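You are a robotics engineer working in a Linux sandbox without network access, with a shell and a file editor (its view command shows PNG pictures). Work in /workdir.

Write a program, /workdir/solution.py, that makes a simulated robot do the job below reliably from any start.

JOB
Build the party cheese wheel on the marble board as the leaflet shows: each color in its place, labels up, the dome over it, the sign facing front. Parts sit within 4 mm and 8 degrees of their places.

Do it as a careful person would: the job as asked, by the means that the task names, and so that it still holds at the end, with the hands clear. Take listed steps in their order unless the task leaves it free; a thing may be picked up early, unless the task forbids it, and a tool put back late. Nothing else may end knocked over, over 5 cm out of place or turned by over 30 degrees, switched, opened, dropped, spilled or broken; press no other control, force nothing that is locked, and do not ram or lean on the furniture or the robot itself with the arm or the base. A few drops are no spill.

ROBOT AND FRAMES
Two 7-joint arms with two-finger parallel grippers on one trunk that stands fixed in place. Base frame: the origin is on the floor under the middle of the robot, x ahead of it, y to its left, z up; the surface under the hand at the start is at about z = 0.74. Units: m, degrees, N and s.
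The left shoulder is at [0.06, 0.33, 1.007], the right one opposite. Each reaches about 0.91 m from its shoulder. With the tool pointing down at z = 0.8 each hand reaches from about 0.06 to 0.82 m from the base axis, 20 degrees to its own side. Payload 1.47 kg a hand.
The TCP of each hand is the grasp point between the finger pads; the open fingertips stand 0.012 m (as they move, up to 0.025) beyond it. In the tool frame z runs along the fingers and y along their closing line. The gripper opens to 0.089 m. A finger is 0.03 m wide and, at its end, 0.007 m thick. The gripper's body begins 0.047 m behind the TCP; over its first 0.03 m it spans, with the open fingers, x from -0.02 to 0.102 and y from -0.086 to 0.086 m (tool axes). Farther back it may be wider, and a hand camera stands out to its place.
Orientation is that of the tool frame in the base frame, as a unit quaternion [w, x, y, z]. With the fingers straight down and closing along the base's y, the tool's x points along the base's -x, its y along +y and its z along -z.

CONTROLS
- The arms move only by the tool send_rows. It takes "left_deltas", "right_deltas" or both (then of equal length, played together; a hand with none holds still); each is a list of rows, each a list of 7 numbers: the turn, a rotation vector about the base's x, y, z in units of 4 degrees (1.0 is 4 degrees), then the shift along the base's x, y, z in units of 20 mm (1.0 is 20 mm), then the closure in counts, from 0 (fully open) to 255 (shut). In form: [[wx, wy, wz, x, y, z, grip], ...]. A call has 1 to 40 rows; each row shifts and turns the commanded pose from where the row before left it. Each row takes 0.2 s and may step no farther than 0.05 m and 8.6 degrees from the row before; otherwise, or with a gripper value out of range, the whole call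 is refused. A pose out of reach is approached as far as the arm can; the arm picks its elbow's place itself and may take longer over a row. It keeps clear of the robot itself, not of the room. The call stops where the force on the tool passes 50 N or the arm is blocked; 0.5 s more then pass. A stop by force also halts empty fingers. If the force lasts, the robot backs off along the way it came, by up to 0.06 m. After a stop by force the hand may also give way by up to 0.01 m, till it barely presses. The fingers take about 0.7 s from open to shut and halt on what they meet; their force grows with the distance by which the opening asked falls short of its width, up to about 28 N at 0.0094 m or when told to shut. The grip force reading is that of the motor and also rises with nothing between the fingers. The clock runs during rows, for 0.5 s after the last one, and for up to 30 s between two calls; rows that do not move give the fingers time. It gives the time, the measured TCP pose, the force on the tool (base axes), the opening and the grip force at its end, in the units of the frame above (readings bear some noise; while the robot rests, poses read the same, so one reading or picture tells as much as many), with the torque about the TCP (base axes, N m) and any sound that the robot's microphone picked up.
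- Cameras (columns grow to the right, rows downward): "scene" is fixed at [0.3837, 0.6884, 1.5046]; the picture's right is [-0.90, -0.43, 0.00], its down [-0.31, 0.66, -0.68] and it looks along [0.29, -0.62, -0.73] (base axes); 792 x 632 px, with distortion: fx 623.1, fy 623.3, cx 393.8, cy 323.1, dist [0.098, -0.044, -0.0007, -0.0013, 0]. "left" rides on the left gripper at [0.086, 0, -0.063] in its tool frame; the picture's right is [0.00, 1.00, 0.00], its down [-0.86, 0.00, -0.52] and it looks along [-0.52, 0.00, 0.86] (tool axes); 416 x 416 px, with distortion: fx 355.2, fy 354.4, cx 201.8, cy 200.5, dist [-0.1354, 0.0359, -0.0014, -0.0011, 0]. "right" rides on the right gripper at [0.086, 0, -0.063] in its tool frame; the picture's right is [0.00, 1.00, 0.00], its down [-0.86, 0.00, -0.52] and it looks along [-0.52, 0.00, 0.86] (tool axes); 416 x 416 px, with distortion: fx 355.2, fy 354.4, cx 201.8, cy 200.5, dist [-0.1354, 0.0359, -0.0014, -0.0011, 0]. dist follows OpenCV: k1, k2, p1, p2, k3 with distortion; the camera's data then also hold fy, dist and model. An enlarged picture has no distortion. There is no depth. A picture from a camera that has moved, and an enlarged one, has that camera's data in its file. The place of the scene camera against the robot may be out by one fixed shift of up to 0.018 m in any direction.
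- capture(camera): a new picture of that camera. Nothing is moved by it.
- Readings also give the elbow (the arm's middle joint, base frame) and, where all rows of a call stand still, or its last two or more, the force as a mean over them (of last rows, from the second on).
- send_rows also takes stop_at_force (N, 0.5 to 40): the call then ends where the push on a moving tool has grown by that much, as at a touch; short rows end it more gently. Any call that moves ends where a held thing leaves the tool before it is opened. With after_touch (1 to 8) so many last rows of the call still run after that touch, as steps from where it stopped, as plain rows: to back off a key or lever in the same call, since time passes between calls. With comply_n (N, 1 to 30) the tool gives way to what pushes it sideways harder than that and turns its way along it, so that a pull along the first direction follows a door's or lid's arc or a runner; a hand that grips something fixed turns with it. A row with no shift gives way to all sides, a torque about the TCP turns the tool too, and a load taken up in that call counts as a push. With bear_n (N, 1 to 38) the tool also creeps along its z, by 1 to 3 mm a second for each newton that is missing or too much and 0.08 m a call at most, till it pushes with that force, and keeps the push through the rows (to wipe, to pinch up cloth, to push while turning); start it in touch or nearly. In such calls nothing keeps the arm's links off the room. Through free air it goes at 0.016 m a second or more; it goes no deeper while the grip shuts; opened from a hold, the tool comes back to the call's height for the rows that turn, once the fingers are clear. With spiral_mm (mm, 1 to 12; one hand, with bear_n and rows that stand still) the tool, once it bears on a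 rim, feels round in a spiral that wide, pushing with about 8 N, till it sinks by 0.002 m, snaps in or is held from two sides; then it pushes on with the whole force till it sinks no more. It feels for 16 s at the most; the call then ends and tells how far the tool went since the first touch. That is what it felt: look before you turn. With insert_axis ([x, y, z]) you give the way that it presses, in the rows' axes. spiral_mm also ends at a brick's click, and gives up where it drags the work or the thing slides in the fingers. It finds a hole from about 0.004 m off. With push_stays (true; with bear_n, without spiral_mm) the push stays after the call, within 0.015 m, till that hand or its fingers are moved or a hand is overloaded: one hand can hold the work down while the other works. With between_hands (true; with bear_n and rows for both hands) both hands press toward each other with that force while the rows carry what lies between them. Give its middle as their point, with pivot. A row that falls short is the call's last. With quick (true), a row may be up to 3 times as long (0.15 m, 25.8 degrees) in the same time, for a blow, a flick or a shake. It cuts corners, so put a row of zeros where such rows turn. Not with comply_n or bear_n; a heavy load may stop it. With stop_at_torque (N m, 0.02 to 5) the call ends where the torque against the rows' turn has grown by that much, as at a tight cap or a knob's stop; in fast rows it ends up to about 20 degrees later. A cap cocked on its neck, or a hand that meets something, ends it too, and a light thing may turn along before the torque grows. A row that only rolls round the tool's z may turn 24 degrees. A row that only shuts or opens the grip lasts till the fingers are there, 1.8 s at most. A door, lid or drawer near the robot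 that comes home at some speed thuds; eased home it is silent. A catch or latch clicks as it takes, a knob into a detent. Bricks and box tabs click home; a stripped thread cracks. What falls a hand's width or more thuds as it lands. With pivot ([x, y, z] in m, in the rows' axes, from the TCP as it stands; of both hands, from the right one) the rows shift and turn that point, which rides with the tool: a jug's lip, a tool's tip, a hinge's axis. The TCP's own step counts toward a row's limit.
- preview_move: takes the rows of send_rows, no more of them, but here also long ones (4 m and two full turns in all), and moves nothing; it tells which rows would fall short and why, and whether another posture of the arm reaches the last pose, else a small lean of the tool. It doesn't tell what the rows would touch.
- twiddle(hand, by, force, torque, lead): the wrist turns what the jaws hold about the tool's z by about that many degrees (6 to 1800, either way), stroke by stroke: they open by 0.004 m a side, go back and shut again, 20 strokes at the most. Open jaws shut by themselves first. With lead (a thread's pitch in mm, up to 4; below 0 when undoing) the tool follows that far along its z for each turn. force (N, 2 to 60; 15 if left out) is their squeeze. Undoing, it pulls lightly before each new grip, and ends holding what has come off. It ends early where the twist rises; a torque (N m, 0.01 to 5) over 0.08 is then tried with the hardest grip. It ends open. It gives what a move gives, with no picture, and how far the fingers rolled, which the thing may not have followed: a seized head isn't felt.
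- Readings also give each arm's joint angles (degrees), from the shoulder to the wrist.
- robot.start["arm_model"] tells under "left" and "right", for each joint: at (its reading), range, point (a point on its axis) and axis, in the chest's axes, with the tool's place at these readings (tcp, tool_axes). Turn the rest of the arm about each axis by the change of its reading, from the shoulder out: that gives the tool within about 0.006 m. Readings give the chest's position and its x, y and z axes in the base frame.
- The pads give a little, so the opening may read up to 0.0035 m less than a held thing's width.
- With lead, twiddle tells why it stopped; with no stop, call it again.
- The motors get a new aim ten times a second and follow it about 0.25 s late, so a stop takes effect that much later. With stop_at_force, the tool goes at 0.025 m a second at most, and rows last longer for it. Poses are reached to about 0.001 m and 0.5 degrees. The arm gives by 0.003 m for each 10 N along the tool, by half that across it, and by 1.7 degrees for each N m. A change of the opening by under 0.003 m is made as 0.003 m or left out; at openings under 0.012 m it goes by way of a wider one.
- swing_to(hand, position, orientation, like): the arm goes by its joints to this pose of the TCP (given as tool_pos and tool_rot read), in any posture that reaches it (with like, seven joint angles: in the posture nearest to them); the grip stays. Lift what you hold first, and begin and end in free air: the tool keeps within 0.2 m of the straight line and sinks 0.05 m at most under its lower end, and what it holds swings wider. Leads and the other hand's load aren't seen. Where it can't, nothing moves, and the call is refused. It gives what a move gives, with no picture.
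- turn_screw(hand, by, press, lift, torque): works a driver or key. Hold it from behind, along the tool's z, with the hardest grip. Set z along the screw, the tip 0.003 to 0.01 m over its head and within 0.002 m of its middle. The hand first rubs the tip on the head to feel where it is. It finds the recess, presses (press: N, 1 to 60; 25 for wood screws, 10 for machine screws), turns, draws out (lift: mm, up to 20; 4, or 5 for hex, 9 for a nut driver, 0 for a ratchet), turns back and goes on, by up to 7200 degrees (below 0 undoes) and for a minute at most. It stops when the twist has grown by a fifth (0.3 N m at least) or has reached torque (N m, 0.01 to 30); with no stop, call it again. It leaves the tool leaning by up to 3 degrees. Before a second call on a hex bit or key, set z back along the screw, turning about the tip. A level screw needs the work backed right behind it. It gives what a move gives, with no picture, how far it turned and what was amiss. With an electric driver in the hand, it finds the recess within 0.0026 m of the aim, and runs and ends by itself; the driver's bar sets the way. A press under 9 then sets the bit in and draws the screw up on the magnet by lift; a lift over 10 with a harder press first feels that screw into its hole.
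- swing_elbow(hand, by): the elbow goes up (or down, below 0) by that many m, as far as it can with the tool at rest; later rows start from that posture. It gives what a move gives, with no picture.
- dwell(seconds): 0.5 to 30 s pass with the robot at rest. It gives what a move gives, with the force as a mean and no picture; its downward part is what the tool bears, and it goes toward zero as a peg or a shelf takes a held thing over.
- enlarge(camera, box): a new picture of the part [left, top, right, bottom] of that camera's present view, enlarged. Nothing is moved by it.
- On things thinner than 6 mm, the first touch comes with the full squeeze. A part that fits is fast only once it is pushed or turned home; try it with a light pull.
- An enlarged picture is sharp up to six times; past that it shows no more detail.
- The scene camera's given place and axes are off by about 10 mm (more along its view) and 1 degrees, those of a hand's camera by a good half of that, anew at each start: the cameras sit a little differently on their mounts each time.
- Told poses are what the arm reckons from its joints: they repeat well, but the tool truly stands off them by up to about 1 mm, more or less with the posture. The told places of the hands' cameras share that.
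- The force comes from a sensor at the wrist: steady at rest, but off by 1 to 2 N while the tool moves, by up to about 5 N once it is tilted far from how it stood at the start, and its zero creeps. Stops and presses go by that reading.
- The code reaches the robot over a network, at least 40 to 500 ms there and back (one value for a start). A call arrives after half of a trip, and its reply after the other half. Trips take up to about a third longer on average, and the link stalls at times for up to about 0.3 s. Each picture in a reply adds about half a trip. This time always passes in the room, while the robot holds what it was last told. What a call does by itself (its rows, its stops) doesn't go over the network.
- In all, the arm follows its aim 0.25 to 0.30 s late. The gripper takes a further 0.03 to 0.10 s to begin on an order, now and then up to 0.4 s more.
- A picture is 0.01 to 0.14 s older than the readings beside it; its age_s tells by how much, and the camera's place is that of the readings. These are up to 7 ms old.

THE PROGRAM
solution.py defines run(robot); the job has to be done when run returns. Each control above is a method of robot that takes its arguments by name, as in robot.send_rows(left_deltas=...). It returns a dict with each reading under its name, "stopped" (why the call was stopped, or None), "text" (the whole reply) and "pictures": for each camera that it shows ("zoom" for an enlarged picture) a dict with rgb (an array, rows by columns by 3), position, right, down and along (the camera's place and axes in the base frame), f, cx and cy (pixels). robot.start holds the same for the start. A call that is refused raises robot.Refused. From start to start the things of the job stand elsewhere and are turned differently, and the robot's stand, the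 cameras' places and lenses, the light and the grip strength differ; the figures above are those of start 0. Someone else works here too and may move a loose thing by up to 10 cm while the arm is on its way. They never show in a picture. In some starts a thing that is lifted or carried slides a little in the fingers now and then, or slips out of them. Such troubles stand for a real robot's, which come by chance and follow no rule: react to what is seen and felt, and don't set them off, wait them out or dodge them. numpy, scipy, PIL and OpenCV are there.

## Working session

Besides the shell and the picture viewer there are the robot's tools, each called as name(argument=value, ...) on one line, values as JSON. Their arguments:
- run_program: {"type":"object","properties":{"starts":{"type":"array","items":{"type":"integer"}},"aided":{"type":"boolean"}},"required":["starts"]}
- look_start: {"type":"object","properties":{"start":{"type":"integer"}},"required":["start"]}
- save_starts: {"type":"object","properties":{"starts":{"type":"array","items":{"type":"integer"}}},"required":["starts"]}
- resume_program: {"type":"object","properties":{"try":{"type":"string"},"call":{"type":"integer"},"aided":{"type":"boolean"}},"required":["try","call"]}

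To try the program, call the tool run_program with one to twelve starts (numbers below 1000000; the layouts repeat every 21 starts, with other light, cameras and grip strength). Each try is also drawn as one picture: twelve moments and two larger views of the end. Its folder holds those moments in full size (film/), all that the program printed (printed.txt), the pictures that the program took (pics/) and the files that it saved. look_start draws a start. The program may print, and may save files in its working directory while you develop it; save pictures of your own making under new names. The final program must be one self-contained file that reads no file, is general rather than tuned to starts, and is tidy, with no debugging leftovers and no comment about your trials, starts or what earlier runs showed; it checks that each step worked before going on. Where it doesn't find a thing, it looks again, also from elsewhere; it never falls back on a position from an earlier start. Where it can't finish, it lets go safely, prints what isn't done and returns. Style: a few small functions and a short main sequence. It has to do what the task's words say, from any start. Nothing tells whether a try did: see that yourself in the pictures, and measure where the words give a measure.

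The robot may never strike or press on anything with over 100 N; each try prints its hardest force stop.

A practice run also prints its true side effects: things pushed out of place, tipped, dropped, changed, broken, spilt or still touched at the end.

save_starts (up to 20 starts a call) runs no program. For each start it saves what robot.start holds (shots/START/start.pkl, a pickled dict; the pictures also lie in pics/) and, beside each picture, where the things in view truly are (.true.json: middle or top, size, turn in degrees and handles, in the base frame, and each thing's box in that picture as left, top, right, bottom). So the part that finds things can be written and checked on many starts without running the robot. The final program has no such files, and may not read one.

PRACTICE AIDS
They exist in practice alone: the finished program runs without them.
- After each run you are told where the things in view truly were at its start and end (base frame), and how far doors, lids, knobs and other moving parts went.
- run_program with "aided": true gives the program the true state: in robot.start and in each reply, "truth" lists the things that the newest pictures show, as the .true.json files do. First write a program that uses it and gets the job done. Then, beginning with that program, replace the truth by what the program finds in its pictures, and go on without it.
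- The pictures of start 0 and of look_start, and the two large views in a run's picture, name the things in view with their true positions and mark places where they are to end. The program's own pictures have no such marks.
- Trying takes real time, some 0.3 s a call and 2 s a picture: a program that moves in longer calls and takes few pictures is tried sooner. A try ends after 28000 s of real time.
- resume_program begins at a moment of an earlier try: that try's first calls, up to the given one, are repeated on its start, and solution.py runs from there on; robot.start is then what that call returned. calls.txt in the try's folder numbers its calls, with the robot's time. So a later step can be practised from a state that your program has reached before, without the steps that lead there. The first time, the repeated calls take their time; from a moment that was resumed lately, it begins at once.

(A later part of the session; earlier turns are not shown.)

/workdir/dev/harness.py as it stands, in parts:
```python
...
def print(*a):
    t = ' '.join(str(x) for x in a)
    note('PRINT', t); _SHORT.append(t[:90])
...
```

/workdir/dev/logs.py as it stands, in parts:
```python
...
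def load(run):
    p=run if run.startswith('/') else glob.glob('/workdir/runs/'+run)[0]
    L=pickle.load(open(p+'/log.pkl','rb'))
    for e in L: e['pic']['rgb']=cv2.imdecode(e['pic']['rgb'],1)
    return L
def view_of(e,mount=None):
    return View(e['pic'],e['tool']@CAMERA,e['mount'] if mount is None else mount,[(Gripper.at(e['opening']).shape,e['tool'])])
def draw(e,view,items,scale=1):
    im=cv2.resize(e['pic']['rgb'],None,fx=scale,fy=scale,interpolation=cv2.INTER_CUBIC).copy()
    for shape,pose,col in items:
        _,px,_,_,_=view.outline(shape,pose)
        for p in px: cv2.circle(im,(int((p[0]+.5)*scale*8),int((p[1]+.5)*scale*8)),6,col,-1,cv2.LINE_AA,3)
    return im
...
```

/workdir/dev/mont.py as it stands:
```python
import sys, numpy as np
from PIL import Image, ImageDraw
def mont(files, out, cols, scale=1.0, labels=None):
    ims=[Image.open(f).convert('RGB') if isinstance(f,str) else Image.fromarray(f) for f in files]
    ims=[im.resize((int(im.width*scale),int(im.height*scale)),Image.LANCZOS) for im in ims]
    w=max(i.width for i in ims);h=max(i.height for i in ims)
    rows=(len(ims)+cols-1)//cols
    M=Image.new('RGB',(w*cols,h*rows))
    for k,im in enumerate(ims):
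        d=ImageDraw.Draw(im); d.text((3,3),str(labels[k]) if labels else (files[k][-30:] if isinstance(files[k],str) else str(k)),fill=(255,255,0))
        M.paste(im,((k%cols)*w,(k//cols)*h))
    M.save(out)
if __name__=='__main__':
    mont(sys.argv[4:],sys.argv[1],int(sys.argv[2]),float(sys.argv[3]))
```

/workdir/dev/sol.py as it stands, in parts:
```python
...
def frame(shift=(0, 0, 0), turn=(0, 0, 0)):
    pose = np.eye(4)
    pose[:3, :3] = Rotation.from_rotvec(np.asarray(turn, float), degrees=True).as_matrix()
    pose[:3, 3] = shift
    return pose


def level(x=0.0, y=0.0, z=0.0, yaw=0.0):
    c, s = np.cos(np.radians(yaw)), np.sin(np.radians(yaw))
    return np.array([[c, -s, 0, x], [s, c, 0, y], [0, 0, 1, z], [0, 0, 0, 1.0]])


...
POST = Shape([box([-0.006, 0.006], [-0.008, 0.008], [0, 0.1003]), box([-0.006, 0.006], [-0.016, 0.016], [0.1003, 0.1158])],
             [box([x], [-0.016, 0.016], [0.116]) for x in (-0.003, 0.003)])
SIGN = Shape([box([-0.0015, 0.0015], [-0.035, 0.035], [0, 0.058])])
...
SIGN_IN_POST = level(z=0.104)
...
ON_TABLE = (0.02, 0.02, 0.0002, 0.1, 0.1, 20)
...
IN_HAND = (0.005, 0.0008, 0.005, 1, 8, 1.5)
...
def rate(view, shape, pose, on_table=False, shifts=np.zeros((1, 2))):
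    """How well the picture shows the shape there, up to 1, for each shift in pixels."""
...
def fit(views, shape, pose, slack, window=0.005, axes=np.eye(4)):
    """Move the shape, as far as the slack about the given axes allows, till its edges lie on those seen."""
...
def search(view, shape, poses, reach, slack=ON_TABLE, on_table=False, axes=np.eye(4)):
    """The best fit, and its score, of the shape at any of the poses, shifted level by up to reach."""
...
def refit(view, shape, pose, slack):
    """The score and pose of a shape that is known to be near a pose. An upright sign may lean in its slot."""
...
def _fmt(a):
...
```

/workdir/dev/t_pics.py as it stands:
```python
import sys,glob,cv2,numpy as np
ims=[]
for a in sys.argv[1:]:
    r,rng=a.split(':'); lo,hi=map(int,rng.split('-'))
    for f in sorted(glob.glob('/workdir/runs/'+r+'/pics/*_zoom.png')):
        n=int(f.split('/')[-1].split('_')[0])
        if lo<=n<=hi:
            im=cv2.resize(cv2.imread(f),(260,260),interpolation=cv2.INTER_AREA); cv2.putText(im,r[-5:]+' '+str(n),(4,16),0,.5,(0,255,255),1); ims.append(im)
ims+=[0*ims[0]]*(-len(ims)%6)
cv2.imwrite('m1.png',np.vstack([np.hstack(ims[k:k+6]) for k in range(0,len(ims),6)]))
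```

View /workdir/dev/m1.png

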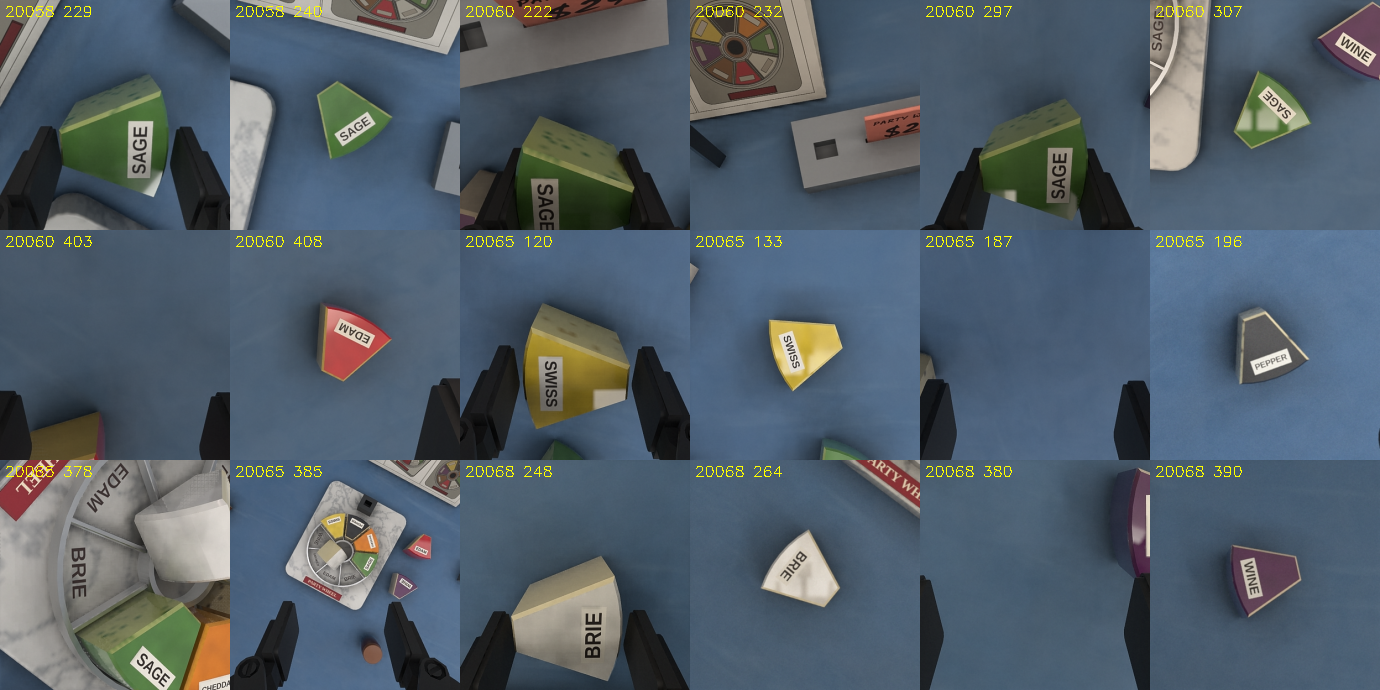

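run_program(starts=[31070,31071,31072,31073,31074,31075,31076,31077,31078,31079,31080,31081])

```text
start 31070: the program ran to its end; ended at 755 s after 543 calls; force stops 0; side effects: none; picture: runs/032_start31070/film.png
truly, at the start (base frame, m): edam cheese piece middle [0.542, -0.501, 0.762], turned -83.0 degrees; brie cheese piece middle [0.648, 0.166, 0.762], turned -6.0 degrees; sage cheese piece middle [0.375, -0.164, 0.762], turned -90.0 degrees; cheddar cheese piece middle [0.488, 0.173, 0.762], turned 11.0 degrees; pepper cheese piece middle [0.386, 0.018, 0.762], turned 101.0 degrees; swiss cheese piece middle [0.541, -0.4, 0.762], turned -167.0 degrees; wine cheese piece middle [0.693, -0.324, 0.762], turned -35.0 degrees; smoked cheese piece middle [0.543, 0.071, 0.762], turned 96.0 degrees; fig jam jar middle [0.545, -0.283, 0.772], turned 153.0 degrees; cheese dome middle [0.758, 0.328, 0.794], turned -112.0 degrees; sign post middle [0.779, 0.073, 0.798], turned -107.0 degrees; wheel price sign middle [0.747, -0.474, 0.779], turned -93.0 degrees; marble board middle [0.618, -0.095, 0.763], turned -90.0 degrees
truly, at the end (base frame, m): edam cheese piece middle [0.547, -0.095, 0.782], turned -90.0 degrees; brie cheese piece middle [0.562, -0.133, 0.782], turned -45.0 degrees; sage cheese piece middle [0.601, -0.149, 0.782], turned 0.0 degrees; cheddar cheese piece middle [0.639, -0.133, 0.782], turned 45.0 degrees; pepper cheese piece middle [0.655, -0.095, 0.782], turned 90.0 degrees; swiss cheese piece middle [0.639, -0.057, 0.782], turned 135.0 degrees; wine cheese piece middle [0.6, -0.041, 0.782], turned 180.0 degrees; smoked cheese piece middle [0.563, -0.057, 0.782], turned -135.0 degrees; fig jam jar middle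 [0.601, -0.095, 0.792], turned -90.0 degrees; cheese dome middle [0.601, -0.096, 0.814], turned -173.0 degrees; sign post middle [0.722, -0.095, 0.822], turned -90.0 degrees; wheel price sign middle [0.721, -0.095, 0.897], turned -90.0 degrees
edam: it is no longer where it was
The party wheel is built.

start 31071: the program ran to its end; ended at 686 s after 490 calls; force stops 0; side effects: none; picture: runs/032_start31071/film.png
truly, at the start (base frame, m): edam cheese piece middle [0.61, -0.423, 0.762], turned -130.0 degrees; brie cheese piece middle [0.527, 0.168, 0.762], turned -148.0 degrees; sage cheese piece middle [0.372, -0.349, 0.762], turned -21.0 degrees; cheddar cheese piece middle [0.52, 0.018, 0.762], turned -81.0 degrees; pepper cheese piece middle [0.625, 0.061, 0.762], turned 132.0 degrees; swiss cheese piece middle [0.694, -0.315, 0.762], turned -86.0 degrees; wine cheese piece middle [0.502, -0.333, 0.762], turned 88.0 degrees; smoked cheese piece middle [0.755, 0.013, 0.762], turned -67.0 degrees; fig jam jar middle [0.778, -0.319, 0.772], turned -20.0 degrees; cheese dome middle [0.776, 0.165, 0.794], turned -87.0 degrees; sign post middle [0.533, -0.525, 0.798], turned 144.0 degrees; wheel price sign middle [0.747, -0.463, 0.779], turned -114.0 degrees; marble board middle [0.618, -0.145, 0.763], turned -90.0 degrees; sign block middle [0.756, -0.441, 0.751], turned -114.0 degrees
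truly, at the end (base frame, m): edam cheese piece middle [0.546, -0.145, 0.782], turned -90.0 degrees; brie cheese piece middle [0.562, -0.183, 0.782], turned -45.0 degrees; sage cheese piece middle [0.601, -0.198, 0.782], turned 0.0 degrees; cheddar cheese piece middle [0.64, -0.183, 0.782], turned 45.0 degrees; pepper cheese piece middle [0.654, -0.145, 0.782], turned 90.0 degrees; swiss cheese piece middle [0.639, -0.106, 0.782], turned 135.0 degrees; wine cheese piece middle [0.6, -0.09, 0.782], turned -179.0 degrees; smoked cheese piece middle [0.563, -0.107, 0.782], turned -135.0 degrees; fig jam jar middle [0.601, -0.145, 0.792], turned -88.0 degrees; cheese dome middle [0.6, -0.144, 0.814], turned -88.0 degrees; sign post middle [0.722, -0.145, 0.822], turned -89.0 degrees; wheel price sign middle [0.724, -0.145, 0.897], turned -89.0 degrees
The party wheel is built.

start 31072: the program ran to its end; ended at 651 s after 486 calls; force stops 0; side effects: none; picture: runs/032_start31072/film.png
truly, at the start (base frame, m): edam cheese piece middle [0.527, -0.362, 0.762], turned -85.0 degrees; brie cheese piece middle [0.399, -0.073, 0.762], turned -173.0 degrees; sage cheese piece middle [0.554, -0.485, 0.762], turned -150.0 degrees; cheddar cheese piece middle [0.408, 0.163, 0.762], turned -30.0 degrees; pepper cheese piece middle [0.459, 0.072, 0.762], turned 180.0 degrees; swiss cheese piece middle [0.632, -0.297, 0.762], turned -45.0 degrees; wine cheese piece middle [0.438, -0.272, 0.762], turned -159.0 degrees; smoked cheese piece middle [0.67, 0.091, 0.762], turned 23.0 degrees; fig jam jar middle [0.727, -0.26, 0.772], turned -58.0 degrees; cheese dome middle [0.847, 0.23, 0.794], turned -147.0 degrees; sign post middle [0.648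, -0.377, 0.798], turned -94.0 degrees; wheel price sign middle [0.761, -0.471, 0.779], turned -79.0 degrees; marble board middle [0.618, -0.095, 0.763], turned -90.0 degrees; sign block middle [0.755, -0.448, 0.751], turned -79.0 degrees
truly, at the end (base frame, m): edam cheese piece middle [0.546, -0.095, 0.782], turned -90.0 degrees; brie cheese piece middle [0.562, -0.134, 0.782], turned -45.0 degrees; sage cheese piece middle [0.601, -0.149, 0.782], turned 0.0 degrees; cheddar cheese piece middle [0.639, -0.133, 0.782], turned 45.0 degrees; pepper cheese piece middle [0.655, -0.095, 0.782], turned 90.0 degrees; swiss cheese piece middle [0.638, -0.056, 0.782], turned 135.0 degrees; wine cheese piece middle [0.6, -0.041, 0.782], turned 180.0 degrees; smoked cheese piece middle [0.562, -0.057, 0.782], turned -135.0 degrees; fig jam jar middle [0.601, -0.094, 0.792], turned -90.0 degrees; cheese dome middle [0.599, -0.095, 0.814], turned 155.0 degrees; sign post middle [0.722, -0.095, 0.822], turned -90.0 degrees; wheel price sign middle [0.721, -0.095, 0.897], turned -90.0 degrees
The party wheel is built.

start 31073: the program ran to its end; ended at 820 s after 609 calls; force stops 0; side effects: none; picture: runs/032_start31073/film.png
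truly, at the start (base frame, m): edam cheese piece middle [0.614, -0.356, 0.762], turned 29.0 degrees; brie cheese piece middle [0.535, 0.172, 0.762], turned 69.0 degrees; sage cheese piece middle [0.865, -0.405, 0.762], turned -60.0 degrees; cheddar cheese piece middle [0.683, 0.243, 0.762], turned -86.0 degrees; pepper cheese piece middle [0.442, 0.301, 0.762], turned 13.0 degrees; swiss cheese piece middle [0.695, -0.224, 0.762], turned -32.0 degrees; wine cheese piece middle [0.485, -0.003, 0.762], turned 166.0 degrees; smoked cheese piece middle [0.651, 0.127, 0.762], turned 56.0 degrees; fig jam jar middle [0.572, -0.259, 0.772], turned 51.0 degrees; cheese dome middle [0.831, 0.271, 0.794], turned -94.0 degrees; sign post middle [0.682, -0.312, 0.798], turned -83.0 degrees; wheel price sign middle [0.779, -0.391, 0.779], turned -86.0 degrees; marble board middle [0.668, -0.045, 0.763], turned -90.0 degrees
truly, at the end (base frame, m): edam cheese piece middle [0.596, -0.045, 0.782], turned -90.0 degrees; brie cheese piece middle [0.612, -0.084, 0.782], turned -45.0 degrees; sage cheese piece middle [0.651, -0.099, 0.782], turned 0.0 degrees; cheddar cheese piece middle [0.689, -0.083, 0.782], turned 45.0 degrees; pepper cheese piece middle [0.704, -0.045, 0.782], turned 90.0 degrees; swiss cheese piece middle [0.689, -0.006, 0.782], turned 135.0 degrees; wine cheese piece middle [0.65, 0.01, 0.782], turned 180.0 degrees; smoked cheese piece middle [0.611, -0.007, 0.782], turned -135.0 degrees; fig jam jar middle [0.651, -0.045, 0.792], turned -90.0 degrees; cheese dome middle [0.651, -0.045, 0.814], turned -96.0 degrees; sign post middle [0.772, -0.044, 0.822], turned -90.0 degrees; wheel price sign middle [0.771, -0.044, 0.897], turned -90.0 degrees
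pepper: it is no longer where it was
The party wheel is built.

start 31074: the program ran to its end; ended at 1356 s after 744 calls; force stops 0; side effects: none; picture: runs/032_start31074/film.png
truly, at the start (base frame, m): edam cheese piece middle [0.578, -0.235, 0.762], turned 15.0 degrees; brie cheese piece middle [0.541, 0.176, 0.762], turned -155.0 degrees; sage cheese piece middle [0.514, -0.37, 0.762], turned -60.0 degrees; cheddar cheese piece middle [0.634, 0.173, 0.762], turned 109.0 degrees; pepper cheese piece middle [0.395, 0.096, 0.762], turned 161.0 degrees; swiss cheese piece middle [0.334, -0.17, 0.762], turned 8.0 degrees; wine cheese piece middle [0.491, -0.161, 0.762], turned 114.0 degrees; smoked cheese piece middle [0.537, 0.281, 0.762], turned 147.0 degrees; fig jam jar middle [0.662, -0.417, 0.772], turned 161.0 degrees; cheese dome middle [0.821, 0.292, 0.794], turned -93.0 degrees; sign post middle [0.667, -0.288, 0.798], turned 0.0 degrees; wheel price sign middle [0.74, -0.331, 0.779], turned -91.0 degrees; marble board middle [0.618, 0.005, 0.763], turned -90.0 degrees; sign block middle [0.74, -0.307, 0.751], turned -91.0 degrees
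truly, at the end (base frame, m): edam cheese piece middle [0.547, 0.005, 0.782], turned -90.0 degrees; brie cheese piece middle [0.562, -0.032, 0.782], turned -45.0 degrees; sage cheese piece middle [0.601, -0.049, 0.782], turned 0.0 degrees; cheddar cheese piece middle [0.638, -0.032, 0.782], turned 45.0 degrees; pepper cheese piece middle [0.654, 0.005, 0.782], turned 90.0 degrees; swiss cheese piece middle [0.638, 0.043, 0.782], turned 135.0 degrees; wine cheese piece middle [0.6, 0.059, 0.782], turned -180.0 degrees; smoked cheese piece middle [0.562, 0.043, 0.782], turned -135.0 degrees; fig jam jar middle [0.601, 0.006, 0.792], turned -92.0 degrees; cheese dome middle [0.6, 0.005, 0.814], turned -92.0 degrees; sign post middle [0.722, 0.005, 0.822], turned 90.0 degrees; wheel price sign middle [0.72, 0.005, 0.897], turned -90.0 degrees
brie: the arm was stopped on its way
edam: it is no longer where it was
smoked: the arm was stopped on its way
The party wheel is built.

start 31075: the program ran to its end; ended at 900 s after 523 calls; force stops 0; side effects: none; picture: runs/032_start31075/film.png
truly, at the start (base frame, m): edam cheese piece middle [0.464, -0.345, 0.762], turned -58.0 degrees; brie cheese piece middle [0.577, 0.252, 0.762], turned -175.0 degrees; sage cheese piece middle [0.75, -0.243, 0.762], turned 8.0 degrees; cheddar cheese piece middle [0.63, 0.164, 0.762], turned -69.0 degrees; pepper cheese piece middle [0.469, -0.1, 0.762], turned 142.0 degrees; swiss cheese piece middle [0.577, -0.315, 0.762], turned -161.0 degrees; wine cheese piece middle [0.452, -0.249, 0.762], turned 57.0 degrees; smoked cheese piece middle [0.487, 0.083, 0.762], turned -7.0 degrees; fig jam jar middle [0.887, -0.385, 0.772], turned -24.0 degrees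; cheese dome middle [0.847, 0.353, 0.794], turned -63.0 degrees; sign post middle [0.617, -0.219, 0.798], turned 165.0 degrees; wheel price sign middle [0.761, -0.388, 0.779], turned -82.0 degrees; sign block middle [0.757, -0.364, 0.751], turned -82.0 degrees; marble board middle [0.668, -0.045, 0.763], turned -90.0 degrees
truly, at the end (base frame, m): edam cheese piece middle [0.596, -0.045, 0.782], turned -90.0 degrees; brie cheese piece middle [0.612, -0.083, 0.782], turned -45.0 degrees; sage cheese piece middle [0.65, -0.099, 0.782], turned 0.0 degrees; cheddar cheese piece middle [0.688, -0.082, 0.782], turned 45.0 degrees; pepper cheese piece middle [0.704, -0.045, 0.782], turned 90.0 degrees; swiss cheese piece middle [0.688, -0.006, 0.782], turned 135.0 degrees; wine cheese piece middle [0.649, 0.01, 0.782], turned 180.0 degrees; smoked cheese piece middle [0.612, -0.007, 0.782], turned -135.0 degrees; fig jam jar middle [0.651, -0.044, 0.792], turned -88.0 degrees; cheese dome middle [0.651, -0.045, 0.814], turned -64.0 degrees; sign post middle [0.772, -0.045, 0.822], turned 90.0 degrees; wheel price sign middle [0.77, -0.044, 0.897], turned -90.0 degrees
The party wheel is built.

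start 31076: the program ran to its end; ended at 864 s after 556 calls; force stops 0; side effects: none; picture: runs/032_start31076/film.png
truly, at the start (base frame, m): edam cheese piece middle [0.7, -0.173, 0.762], turned 34.0 degrees; brie cheese piece middle [0.688, 0.262, 0.762], turned -81.0 degrees; sage cheese piece middle [0.457, -0.187, 0.762], turned 77.0 degrees; cheddar cheese piece middle [0.587, 0.351, 0.762], turned -6.0 degrees; pepper cheese piece middle [0.632, 0.162, 0.762], turned 172.0 degrees; swiss cheese piece middle [0.554, -0.171, 0.762], turned 100.0 degrees; wine cheese piece middle [0.531, -0.291, 0.762], turned -120.0 degrees; smoked cheese piece middle [0.367, 0.138, 0.762], turned -29.0 degrees; fig jam jar middle [0.791, -0.357, 0.772], turned -82.0 degrees; cheese dome middle [0.833, 0.319, 0.794], turned -90.0 degrees; sign post middle [0.632, -0.303, 0.798], turned -172.0 degrees; wheel price sign middle [0.697, -0.334, 0.779], turned -91.0 degrees; marble board middle [0.618, 0.005, 0.763], turned -90.0 degrees; sign block middle [0.696, -0.31, 0.751], turned -91.0 degrees
truly, at the end (base frame, m): edam cheese piece middle [0.546, 0.005, 0.782], turned -90.0 degrees; brie cheese piece middle [0.562, -0.033, 0.782], turned -45.0 degrees; sage cheese piece middle [0.6, -0.048, 0.782], turned 0.0 degrees; cheddar cheese piece middle [0.638, -0.033, 0.782], turned 45.0 degrees; pepper cheese piece middle [0.654, 0.005, 0.782], turned 90.0 degrees; swiss cheese piece middle [0.639, 0.043, 0.782], turned 135.0 degrees; wine cheese piece middle [0.599, 0.06, 0.782], turned -180.0 degrees; smoked cheese piece middle [0.562, 0.042, 0.782], turned -135.0 degrees; fig jam jar middle [0.6, 0.007, 0.792], turned -90.0 degrees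; cheese dome middle [0.601, 0.004, 0.814], turned -82.0 degrees; sign post middle [0.722, 0.005, 0.822], turned 90.0 degrees; wheel price sign middle [0.721, 0.006, 0.897], turned -90.0 degrees
swiss: the hand was stopped as it rose
The party wheel is built.

start 31077: the program ran to its end; ended at 719 s after 525 calls; force stops 0; side effects: none; picture: runs/032_start31077/film.png
truly, at the start (base frame, m): edam cheese piece middle [0.709, -0.366, 0.762], turned 48.0 degrees; brie cheese piece middle [0.656, 0.171, 0.762], turned -64.0 degrees; sage cheese piece middle [0.578, -0.346, 0.762], turned -39.0 degrees; cheddar cheese piece middle [0.439, 0.303, 0.762], turned 53.0 degrees; pepper cheese piece middle [0.555, 0.197, 0.762], turned -69.0 degrees; swiss cheese piece middle [0.512, -0.203, 0.762], turned -23.0 degrees; wine cheese piece middle [0.485, 0.006, 0.762], turned 124.0 degrees; smoked cheese piece middle [0.591, 0.291, 0.762], turned -98.0 degrees; fig jam jar middle [0.421, -0.229, 0.772], turned -119.0 degrees; cheese dome middle [0.786, 0.357, 0.794], turned -101.0 degrees; sign post middle [0.695, -0.457, 0.798], turned -21.0 degrees; wheel price sign middle [0.694, -0.224, 0.779], turned -69.0 degrees; sign block middle [0.684, -0.202, 0.751], turned -69.0 degrees; marble board middle [0.668, 0.005, 0.763], turned -90.0 degrees
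truly, at the end (base frame, m): edam cheese piece middle [0.596, 0.005, 0.782], turned -90.0 degrees; brie cheese piece middle [0.612, -0.033, 0.782], turned -45.0 degrees; sage cheese piece middle [0.65, -0.048, 0.782], turned 0.0 degrees; cheddar cheese piece middle [0.689, -0.033, 0.782], turned 45.0 degrees; pepper cheese piece middle [0.704, 0.005, 0.782], turned 90.0 degrees; swiss cheese piece middle [0.689, 0.044, 0.782], turned 135.0 degrees; wine cheese piece middle [0.651, 0.059, 0.782], turned -180.0 degrees; smoked cheese piece middle [0.611, 0.043, 0.782], turned -135.0 degrees; fig jam jar middle [0.65, 0.005, 0.792], turned -91.0 degrees; cheese dome middle [0.65, 0.005, 0.814], turned -86.0 degrees; sign post middle [0.772, 0.005, 0.822], turned -90.0 degrees; wheel price sign middle [0.77, 0.006, 0.897], turned -90.0 degrees
brie: it is no longer where it was
The party wheel is built.

start 31078: the program ran to its end; ended at 1163 s after 720 calls; force stops 0; side effects: none; picture: runs/032_start31078/film.png
truly, at the start (base frame, m): edam cheese piece middle [0.533, -0.287, 0.762], turned 164.0 degrees; brie cheese piece middle [0.628, 0.095, 0.762], turned -84.0 degrees; sage cheese piece middle [0.636, -0.315, 0.762], turned -51.0 degrees; cheddar cheese piece middle [0.491, 0.085, 0.762], turned 31.0 degrees; pepper cheese piece middle [0.615, 0.211, 0.762], turned -66.0 degrees; swiss cheese piece middle [0.638, -0.431, 0.762], turned 102.0 degrees; wine cheese piece middle [0.384, -0.162, 0.762], turned -148.0 degrees; smoked cheese piece middle [0.529, 0.331, 0.762], turned 20.0 degrees; fig jam jar middle [0.779, -0.268, 0.772], turned 126.0 degrees; cheese dome middle [0.813, 0.292, 0.794], turned 20.0 degrees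; sign post middle [0.612, -0.503, 0.798], turned 39.0 degrees; wheel price sign middle [0.735, -0.42, 0.779], turned -117.0 degrees; marble board middle [0.618, -0.095, 0.763], turned -90.0 degrees
truly, at the end (base frame, m): edam cheese piece middle [0.546, -0.094, 0.782], turned -90.0 degrees; brie cheese piece middle [0.562, -0.133, 0.782], turned -45.0 degrees; sage cheese piece middle [0.601, -0.148, 0.782], turned 0.0 degrees; cheddar cheese piece middle [0.639, -0.132, 0.782], turned 45.0 degrees; pepper cheese piece middle [0.655, -0.095, 0.782], turned 90.0 degrees; swiss cheese piece middle [0.64, -0.057, 0.782], turned 135.0 degrees; wine cheese piece middle [0.6, -0.041, 0.782], turned -180.0 degrees; smoked cheese piece middle [0.562, -0.057, 0.782], turned -135.0 degrees; fig jam jar middle [0.6, -0.095, 0.792], turned -93.0 degrees; cheese dome middle [0.601, -0.095, 0.814], turned 24.0 degrees; sign post middle [0.722, -0.095, 0.822], turned 89.0 degrees; wheel price sign middle [0.781, -0.097, 0.741], turned -94.0 degrees
swiss: it is no longer where it was
sign: it is no longer where it was
sign: there is no room to grip it
sign: there is no room to grip it
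sign: there is no room to grip it
sign: there is no room to grip it
sign: there is no room to grip it
sign: there is no room to grip it
sign: there is no room to grip it
sign: there is no room to grip it
sign: there is no room to grip it
Stopped: the sign could not be placed.
Not in place: sign

start 31079: the program ran to its end; ended at 934 s after 588 calls; force stops 0; side effects: none; picture: runs/032_start31079/film.png
truly, at the start (base frame, m): edam cheese piece middle [0.556, -0.184, 0.762], turned -94.0 degrees; brie cheese piece middle [0.56, 0.176, 0.762], turned 98.0 degrees; sage cheese piece middle [0.418, -0.193, 0.762], turned 121.0 degrees; cheddar cheese piece middle [0.443, 0.003, 0.762], turned 91.0 degrees; pepper cheese piece middle [0.613, 0.277, 0.762], turned -82.0 degrees; swiss cheese piece middle [0.522, -0.285, 0.762], turned 19.0 degrees; wine cheese piece middle [0.549, -0.395, 0.762], turned 3.0 degrees; smoked cheese piece middle [0.442, 0.174, 0.762], turned 136.0 degrees; fig jam jar middle [0.809, -0.395, 0.772], turned -68.0 degrees; cheese dome middle [0.779, 0.317, 0.794], turned -85.0 degrees; sign post middle [0.781, -0.07, 0.798], turned -179.0 degrees; wheel price sign middle [0.691, -0.354, 0.779], turned -88.0 degrees; marble board middle [0.618, 0.005, 0.763], turned -90.0 degrees; sign block middle [0.689, -0.33, 0.751], turned -88.0 degrees
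truly, at the end (base frame, m): edam cheese piece middle [0.546, 0.005, 0.782], turned -90.0 degrees; brie cheese piece middle [0.562, -0.033, 0.782], turned -46.0 degrees; sage cheese piece middle [0.601, -0.049, 0.782], turned 0.0 degrees; cheddar cheese piece middle [0.639, -0.033, 0.782], turned 44.0 degrees; pepper cheese piece middle [0.655, 0.006, 0.782], turned 90.0 degrees; swiss cheese piece middle [0.638, 0.045, 0.782], turned 135.0 degrees; wine cheese piece middle [0.6, 0.058, 0.782], turned -180.0 degrees; smoked cheese piece middle [0.562, 0.044, 0.782], turned -135.0 degrees; fig jam jar middle [0.6, 0.006, 0.792], turned -89.0 degrees; cheese dome middle [0.601, 0.006, 0.814], turned -84.0 degrees; sign post middle [0.722, 0.006, 0.822], turned -90.0 degrees; wheel price sign middle [0.722, 0.006, 0.897], turned -90.0 degrees
pepper: it is no longer where it was
The party wheel is built.

start 31080: the program ran to its end; ended at 736 s after 552 calls; force stops 0; side effects: none; picture: runs/032_start31080/film.png
truly, at the start (base frame, m): edam cheese piece middle [0.631, -0.155, 0.762], turned 6.0 degrees; brie cheese piece middle [0.638, 0.313, 0.762], turned 101.0 degrees; sage cheese piece middle [0.467, -0.08, 0.762], turned 45.0 degrees; cheddar cheese piece middle [0.552, 0.412, 0.762], turned -73.0 degrees; pepper cheese piece middle [0.491, 0.214, 0.762], turned 127.0 degrees; swiss cheese piece middle [0.515, -0.24, 0.762], turned -141.0 degrees; wine cheese piece middle [0.663, -0.283, 0.762], turned -113.0 degrees; smoked cheese piece middle [0.715, 0.159, 0.762], turned 162.0 degrees; fig jam jar middle [0.597, -0.366, 0.772], turned -75.0 degrees; cheese dome middle [0.8, 0.36, 0.794], turned -89.0 degrees; sign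 post middle [0.657, -0.347, 0.798], turned -152.0 degrees; wheel price sign middle [0.78, -0.335, 0.779], turned -94.0 degrees; marble board middle [0.668, 0.005, 0.763], turned -90.0 degrees
truly, at the end (base frame, m): edam cheese piece middle [0.597, 0.005, 0.782], turned -90.0 degrees; brie cheese piece middle [0.612, -0.034, 0.782], turned -45.0 degrees; sage cheese piece middle [0.651, -0.049, 0.782], turned 0.0 degrees; cheddar cheese piece middle [0.689, -0.033, 0.782], turned 45.0 degrees; pepper cheese piece middle [0.703, 0.005, 0.782], turned 90.0 degrees; swiss cheese piece middle [0.689, 0.044, 0.782], turned 135.0 degrees; wine cheese piece middle [0.65, 0.059, 0.782], turned -180.0 degrees; smoked cheese piece middle [0.612, 0.043, 0.782], turned -135.0 degrees; fig jam jar middle [0.651, 0.006, 0.792], turned -91.0 degrees; cheese dome middle [0.65, 0.004, 0.814], turned -73.0 degrees; sign post middle [0.772, 0.005, 0.822], turned -90.0 degrees; wheel price sign middle [0.77, 0.006, 0.897], turned -90.0 degrees
The party wheel is built.

start 31081: the program ran to its end; ended at 792 s after 547 calls; force stops 0; side effects: none; picture: runs/032_start31081/film.png
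truly, at the start (base frame, m): edam cheese piece middle [0.38, -0.15, 0.762], turned -114.0 degrees; brie cheese piece middle [0.75, 0.17, 0.762], turned -76.0 degrees; sage cheese piece middle [0.579, -0.21, 0.762], turned 9.0 degrees; cheddar cheese piece middle [0.395, 0.143, 0.762], turned -127.0 degrees; pepper cheese piece middle [0.551, 0.217, 0.762], turned 63.0 degrees; swiss cheese piece middle [0.577, -0.309, 0.762], turned 48.0 degrees; wine cheese piece middle [0.483, -0.017, 0.762], turned 146.0 degrees; smoked cheese piece middle [0.64, 0.282, 0.762], turned 124.0 degrees; fig jam jar middle [0.744, -0.399, 0.772], turned -19.0 degrees; cheese dome middle [0.819, 0.358, 0.794], turned 13.0 degrees; sign post middle [0.747, -0.308, 0.798], turned -71.0 degrees; wheel price sign middle [0.837, -0.332, 0.779], turned -114.0 degrees; marble board middle [0.668, 0.005, 0.763], turned -90.0 degrees
truly, at the end (base frame, m): edam cheese piece middle [0.597, 0.005, 0.782], turned -90.0 degrees; brie cheese piece middle [0.612, -0.033, 0.782], turned -45.0 degrees; sage cheese piece middle [0.651, -0.049, 0.782], turned 0.0 degrees; cheddar cheese piece middle [0.688, -0.033, 0.782], turned 45.0 degrees; pepper cheese piece middle [0.704, 0.006, 0.782], turned 90.0 degrees; swiss cheese piece middle [0.689, 0.043, 0.782], turned 136.0 degrees; wine cheese piece middle [0.65, 0.058, 0.782], turned 180.0 degrees; smoked cheese piece middle [0.612, 0.043, 0.782], turned -135.0 degrees; fig jam jar middle [0.65, 0.006, 0.792], turned -88.0 degrees; cheese dome middle [0.65, 0.005, 0.814], turned 13.0 degrees; sign post middle [0.772, 0.006, 0.822], turned -90.0 degrees; wheel price sign middle [0.77, 0.006, 0.897], turned -90.0 degrees
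cheddar: the hand was stopped as it rose
The party wheel is built.
```

```bash
cd /workdir/dev && cmp ../solution.py final_030.py && echo same; python3 - <<'E'
import glob,json,numpy as np
fs=sorted(glob.glob('/workdir/runs/032_start31078/pics/*_zoom.png'))
out=[]
for f in fs:
    n=int(f.split('/')[-1][:3])
    if 560<n<660:
        j=json.load(open(f[:-3]+'json')); out.append(f"{n}:{np.round(j['position'],2).tolist()}")
print(' '.join(out))
E
sed -n 500,545p ../runs/032_start31078/calls.txt | tr '\n' ';'
```

```text
same
562:[0.8, -0.1, 1.02] 574:[0.8, -0.1, 1.02] 582:[0.8, -0.09, 1.05] 586:[0.6, -0.14, 1.11] 589:[0.72, -0.1, 1.18] 590:[0.72, -0.1, 1.18] 593:[0.64, -0.14, 0.98] 597:[0.78, -0.25, 0.98] 602:[0.64, -0.14, 0.98] 606:[0.77, -0.25, 0.98] 609:[0.78, -0.1, 1.18] 610:[0.78, -0.1, 1.18] 613:[0.64, -0.14, 0.98] 617:[0.78, -0.25, 0.98] 621:[0.64, -0.14, 0.98] 626:[0.78, -0.25, 0.98] 629:[0.78, -0.1, 1.18] 630:[0.78, -0.1, 1.18] 633:[0.64, -0.14, 0.98] 637:[0.78, -0.25, 0.98] 641:[0.64, -0.14, 0.98] 645:[0.78, -0.25, 0.98] 649:[0.78, -0.1, 1.18] 650:[0.78, -0.1, 1.18] 653:[0.64, -0.14, 0.98] 657:[0.78, -0.25, 0.98]
500 724.1 s send_rows;501 725.4 s send_rows;502 726.6 s send_rows;503 728.1 s send_rows;504 729.4 s send_rows;505 730.7 s send_rows;506 732.4 s send_rows;507 733.9 s send_rows;508 734.8 s swing_to;509 735.9 s send_rows;510 736.1 s enlarge;511 738.0 s send_rows;512 739.2 s send_rows;513 740.5 s send_rows;514 742.0 s send_rows;515 743.3 s send_rows;516 744.5 s send_rows;517 745.8 s send_rows;518 747.4 s send_rows;519 748.9 s send_rows;520 749.8 s swing_to;521 750.9 s send_rows;522 751.0 s enlarge;523 752.8 s send_rows;524 754.3 s send_rows;525 755.6 s send_rows;526 757.4 s send_rows;527 758.5 s send_rows;528 760.6 s send_rows;529 760.8 s enlarge;530 764.2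 s swing_to;531 765.3 s swing_to;532 766.3 s send_rows;533 766.5 s enlarge;534 770.5 s swing_to;535 771.5 s send_rows;536 771.7 s enlarge;537 773.6 s enlarge;538 779.9 s swing_to;539 781.0 s send_rows;540 781.1 s enlarge;541 785.6 s swing_to;542 787.5 s swing_to;543 788.5 s send_rows;544 788.7 s enlarge;545 793.6 s swing_to;
```

```bash
cd /workdir/dev && python3 t_pics.py 032_start31078:505-597; ls ../runs/032_start31078/pics | grep png | tr '\n' ' ' | tail -c 900
```

```text
ng 510_zoom.png 520_zoom.png 525_zoom.png 528_zoom.png 534_zoom.png 540_zoom.png 551_zoom.png 562_zoom.png 574_zoom.png 582_zoom.png 586_zoom.png 589_zoom.png 590_zoom.png 593_zoom.png 597_zoom.png 602_zoom.png 606_zoom.png 609_zoom.png 610_zoom.png 613_zoom.png 617_zoom.png 621_zoom.png 626_zoom.png 629_zoom.png 630_zoom.png 633_zoom.png 637_zoom.png 641_zoom.png 645_zoom.png 649_zoom.png 650_zoom.png 653_zoom.png 657_zoom.png 661_zoom.png 665_zoom.png 668_zoom.png 669_zoom.png 673_zoom.png 677_zoom.png 681_zoom.png 685_zoom.png 688_zoom.png 689_zoom.png 692_zoom.png 696_zoom.png 701_zoom.png 705_zoom.png 708_zoom.png 709_zoom.png 712_zoom.png 716_zoom.png 720_zoom.png 724_zoom.png 728_zoom.png 729_zoom.png 732_zoom.png 736_zoom.png 740_zoom.png 744_zoom.png 747_zoom.png 748_zoom.png 751_zoom.png 756_zoom.png 760_zoom.png 764_zoom.png 767_zoom.png 768_zoom.png 771_zoom.png 775_zoom.png 
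```

View /workdir/dev/m1.png

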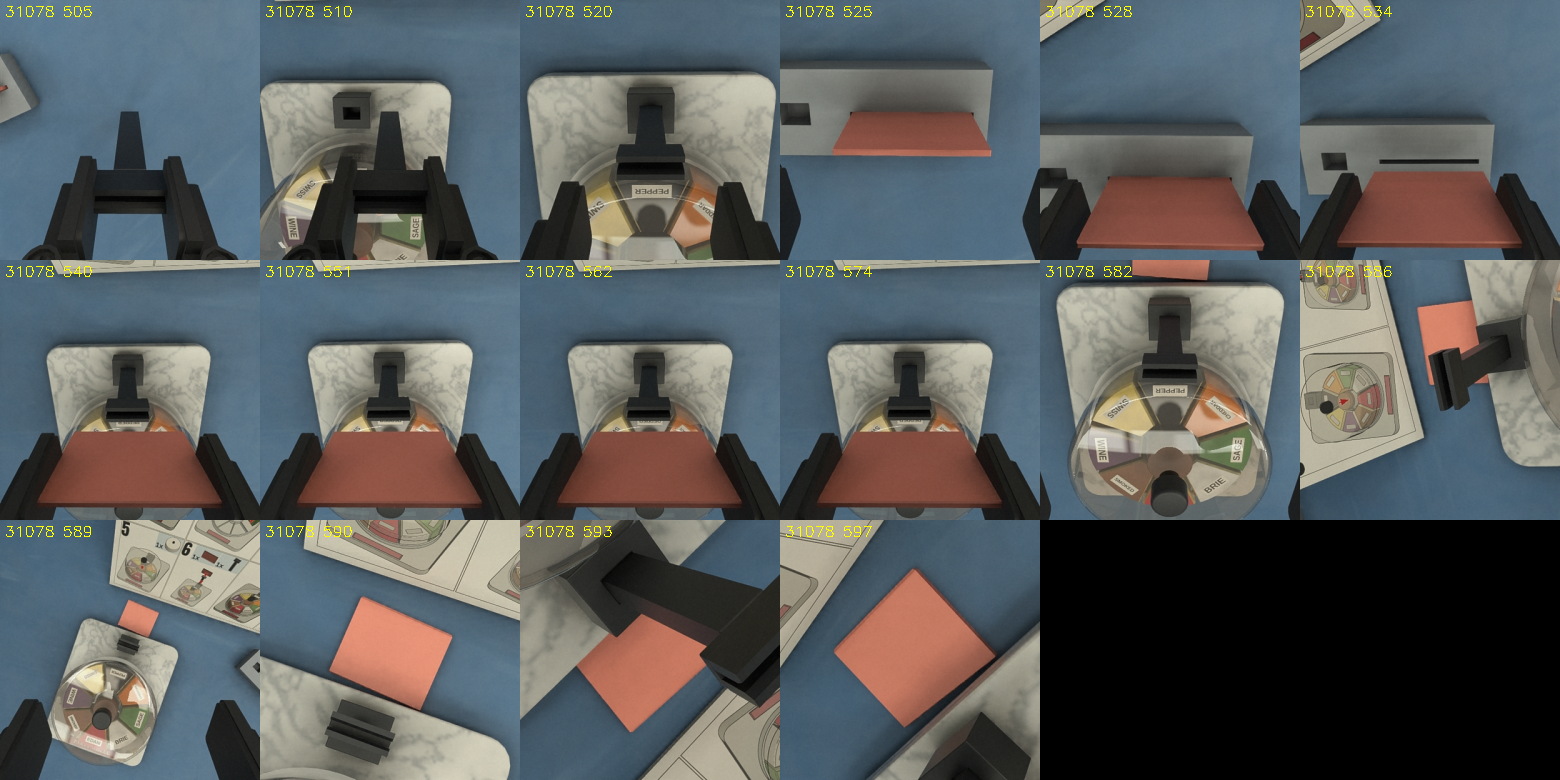

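```bash
cd /workdir && cp -r src dev/src_030 && dev/build.sh && tail -3 solution.py && grep -n "note(" src/7_handling.py | head -30
```

```text
        note('calls', _R.calls, 'pictures', len(_LOG), 'cpu', round(_time.process_time() - t))
        open('notes.txt', 'w').write('\n'.join(_NOTES) + '\n')
        _bi.print(' | '.join(_SHORT[-8:]))
33:    note("gripped", thing, arm.opening, width)
72:    note("in hand", thing, scores[0], scores.max(), scores[best], (inv(tool) @ choices[best] - inv(arm.grip))[:3, 3] * 1000, turn_between(inv(arm.grip), inv(tool) @ choices[best]))
82:    note("base", base, score, pose)
117:    note("lowered", arm.load, height() * 1000, early, np.array(arm.state[arm.hand + "_contact_force"]))
```

run_program(starts=[31078], aided=true)

```text
start 31078: the program ran to its end; ended at 766 s after 545 calls; force stops 0; side effects: none; picture: runs/033_start31078/film.png
truly, at the start (base frame, m): edam cheese piece middle [0.533, -0.287, 0.762], turned 164.0 degrees; brie cheese piece middle [0.628, 0.095, 0.762], turned -84.0 degrees; sage cheese piece middle [0.636, -0.315, 0.762], turned -51.0 degrees; cheddar cheese piece middle [0.491, 0.085, 0.762], turned 31.0 degrees; pepper cheese piece middle [0.615, 0.211, 0.762], turned -66.0 degrees; swiss cheese piece middle [0.638, -0.431, 0.762], turned 102.0 degrees; wine cheese piece middle [0.384, -0.162, 0.762], turned -148.0 degrees; smoked cheese piece middle [0.529, 0.331, 0.762], turned 20.0 degrees; fig jam jar middle [0.779, -0.268, 0.772], turned 126.0 degrees; cheese dome middle [0.813, 0.292, 0.794], turned 20.0 degrees; sign post middle [0.612, -0.503, 0.798], turned 39.0 degrees; wheel price sign middle [0.735, -0.42, 0.779], turned -117.0 degrees; marble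 board middle [0.618, -0.095, 0.763], turned -90.0 degrees
truly, at the end (base frame, m): edam cheese piece middle [0.546, -0.094, 0.782], turned -90.0 degrees; brie cheese piece middle [0.562, -0.133, 0.782], turned -45.0 degrees; sage cheese piece middle [0.601, -0.149, 0.782], turned 0.0 degrees; cheddar cheese piece middle [0.639, -0.133, 0.782], turned 45.0 degrees; pepper cheese piece middle [0.654, -0.095, 0.782], turned 90.0 degrees; swiss cheese piece middle [0.639, -0.056, 0.782], turned 135.0 degrees; wine cheese piece middle [0.6, -0.041, 0.782], turned -180.0 degrees; smoked cheese piece middle [0.563, -0.057, 0.782], turned -135.0 degrees; fig jam jar middle [0.601, -0.095, 0.792], turned -90.0 degrees; cheese dome middle [0.602, -0.095, 0.814], turned -56.0 degrees; sign post middle [0.722, -0.095, 0.822], turned 90.0 degrees; wheel price sign middle [0.72, -0.094, 0.897], turned -90.0 degrees
wine: the arm was stopped on its way | The party wheel is built.
```

```bash
cd /workdir/dev && grep -n -i "sign\|base post" ../runs/033_start31078/notes.txt | tail -14 | cut -c1-200; cat > t_sign.py <<'E'
from logs import *
import json,sol
sol.QUIET=True
L=load('033_start31078')
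e=[e for e in L if e['load']=='sign'][0]
def told(p):
    T=np.eye(4); T[:3,:3]=np.column_stack([p['right'],p['down'],p['along']]); T[:3,3]=p['position']; return T
M=inv(e['tool'])@told(e['pic']); print(e['hand'])
def view_n(n,opening):
    f=f'/workdir/runs/032_start31078/pics/{n}_zoom'
    j=json.load(open(f+'.json')); j['rgb']=cv2.imread(f+'.png')[...,::-1].copy()
    tool=told(j)@inv(M)
    return dict(pic=j,tool=tool,mount=e['mount'],opening=opening)
things={n:(s,p) for n,s,p in e['things']}
if __name__=='__main__':
    post=things['post'][1]; sign=things['sign'][1]
    ims=[]
    for n in (525,528):
        x=view_n(n,0.082); v=view_of(x); sc,sign=refit(v,SIGN,sign,ON_TABLE); print(n,sc,sol._fmt(sign),sol._fmt(x['tool']), (inv(x['tool'])@sign)[:3,3].round(4))
    grip=inv(sign)@x['tool']
    for n in (534,540,551,562,574):
        x=view_n(n,0.069); v=view_of(x); tool=x['tool']
        exp=tool@inv(grip)
        fits=[fit([v],SIGN,tool@level(z=0.015)@frame(turn=(0,a,0))@inv(tool@level(z=0.015))@exp,IN_HAND,0.003,tool) for a in (-8,0,8)]
        print(n,'tool',sol._fmt(tool),'exp',sol._fmt(exp),'%.2f'%rate(v,SIGN,exp)[0])
        for f in fits: print('     ',sol._fmt(f),'%.2f'%rate(v,SIGN,f)[0])
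        if n>534:
            v.screens.append((SIGN,fits[1]))
            sc,p=search(v,POST,[post],0.004,(0.003,0.003,0.0002,1,1,2)); print('   post %.2f'%sc,sol._fmt(p),'slot',sol._fmt(p@SIGN_IN_POST))
            v.screens.pop()
            if n in (540,574): ims.append(draw(x,v,[(SIGN,exp,(0,255,0)),(POST,p,(255,255,0))],2)[...,::-1])
    cv2.imwrite('m1.png',np.hstack([im[230:,:] for im in ims])); print(ims[0].shape)
E
python3 t_sign.py
```

```text
36:[c89 p31] in holder sign 0.9751 <736.3 -419.3 749.9 yaw -27.0 tilt 0.7>
175:[c496 p109] plan sign right 1 4.231 6 0.07 <733.9 -418.3 794.0 yaw 153.0 lean 14/-0> <722.5 -95.1 868.1 yaw 0.2 tilt 0.1>
176:[c501 p110] locate sign 0.904 <735.0 -419.7 749.9 yaw -27.1 tilt 1.5>
178:[c504 p111] locate sign 0.7835 <736.4 -420.2 749.9 yaw -27.3 tilt 0.8>
179:[c508 p111] gripped sign 0.0699 0.07
180:[c510 p112] in hand sign 0.4777 0.7529 0.7529 [-1.2236, 0.2624, -1.7405] [0.0487, -3.0441, -0.4215]
181:[c516 p113] in hand sign 0.7028 0.7028 0.7028 [-0.0, 0.0, 0.0] [0.0, 0.0, 0.0]
182:[c516 p113] base post 0.8162 <722.5 -95.1 764.0 yaw -179.9 tilt 0.1>
183:[c522 p113] lowered sign 1.118 0 [-0.5, 0.3, 0.6]
185:[c525 p114] locate sign 0.7868 <722.1 -94.5 868.6 yaw 0.1 tilt 3.3>
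186:[c535 p117] inspect sign 3 0.9272 0.9237 <722.7 -94.2 868.7 yaw 0.0 tilt 3.6> <722.9 -94.2 869.1 yaw 0.1 tilt 4.0>
191:[c540 p120] locate sign 0.9447 <723.0 -94.9 868.9 yaw 0.3 tilt 4.9>
right
525 0.7651298049817744 <731.3 -416.9 750.4 yaw -27.3 tilt 5.9> <733.8 -418.7 849.4 yaw 153.1 lean 15/-0> [-0.0279  0.0002  0.095 ]
528 0.6997802257031968 <729.0 -415.8 750.9 yaw -27.5 tilt 8.7> <733.0 -417.8 794.5 yaw 153.1 lean 13/-0> [-0.0145  0.0003  0.0413]
534 tool <733.1 -418.4 823.4 yaw 152.7 lean 16/-0> exp <731.2 -417.4 779.6 yaw -28.0 tilt 5.8> 0.31
      <732.6 -418.2 788.6 yaw -27.2 tilt 14.7> 0.35
      <734.7 -419.3 779.9 yaw -27.1 tilt 2.1> 0.75
      <735.0 -419.5 780.5 yaw -27.1 tilt 0.8> 0.64
540 tool <723.7 -95.1 942.6 yaw 179.5 lean 9/-0> exp <716.0 -95.2 899.5 yaw -1.1 tilt 12.9> 0.26
      <720.5 -95.4 906.3 yaw -0.3 tilt 18.9> 0.32
      <720.2 -95.4 899.4 yaw -0.5 tilt 9.3> 0.68
      <720.6 -95.4 900.0 yaw -0.1 tilt 7.7> 0.62
   post 0.81 <721.6 -94.2 764.0 yaw 179.9 tilt 0.3> slot <722.2 -94.4 868.0 yaw 179.9 tilt 0.3>
551 tool <723.4 -94.7 942.5 yaw 179.0 lean 8/-1> exp <715.1 -94.4 899.5 yaw -1.6 tilt 13.8> 0.27
      <719.4 -94.3 906.5 yaw -1.2 tilt 20.2> 0.34
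      <719.2 -94.5 899.4 yaw -0.3 tilt 10.3> 0.66
      <720.2 -94.3 900.8 yaw -0.5 tilt 9.0> 0.58
   post 0.79 <722.3 -94.5 764.0 yaw -179.6 tilt 0.2> slot <722.1 -94.2 868.0 yaw -179.6 tilt 0.2>
562 tool <722.9 -94.2 942.4 yaw 179.5 lean 9/-0> exp <714.9 -94.1 899.4 yaw -1.2 tilt 13.3> 0.27
      <718.9 -94.2 906.3 yaw -0.5 tilt 19.8> 0.32
      <718.8 -94.2 899.0 yaw -0.3 tilt 9.7> 0.67
      <719.3 -94.2 899.7 yaw -0.2 tilt 8.1> 0.59
   post 0.79 <722.6 -94.3 764.0 yaw -179.7 tilt 0.3> slot <722.2 -94.0 868.0 yaw -179.7 tilt 0.3>
574 tool <722.7 -93.8 942.6 yaw 179.5 lean 8/-0> exp <714.5 -93.8 899.6 yaw -1.2 tilt 13.7> 0.29
      <718.5 -93.8 906.5 yaw -0.6 tilt 20.2> 0.30
      <718.3 -93.9 899.2 yaw -0.4 tilt 10.1> 0.68
      <718.9 -94.0 900.0 yaw -0.3 tilt 8.5> 0.63
   post 0.80 <720.5 -94.0 764.0 yaw 179.9 tilt 0.7> slot <721.8 -94.2 868.0 yaw 179.9 tilt 0.7>
(832, 832, 3)
```

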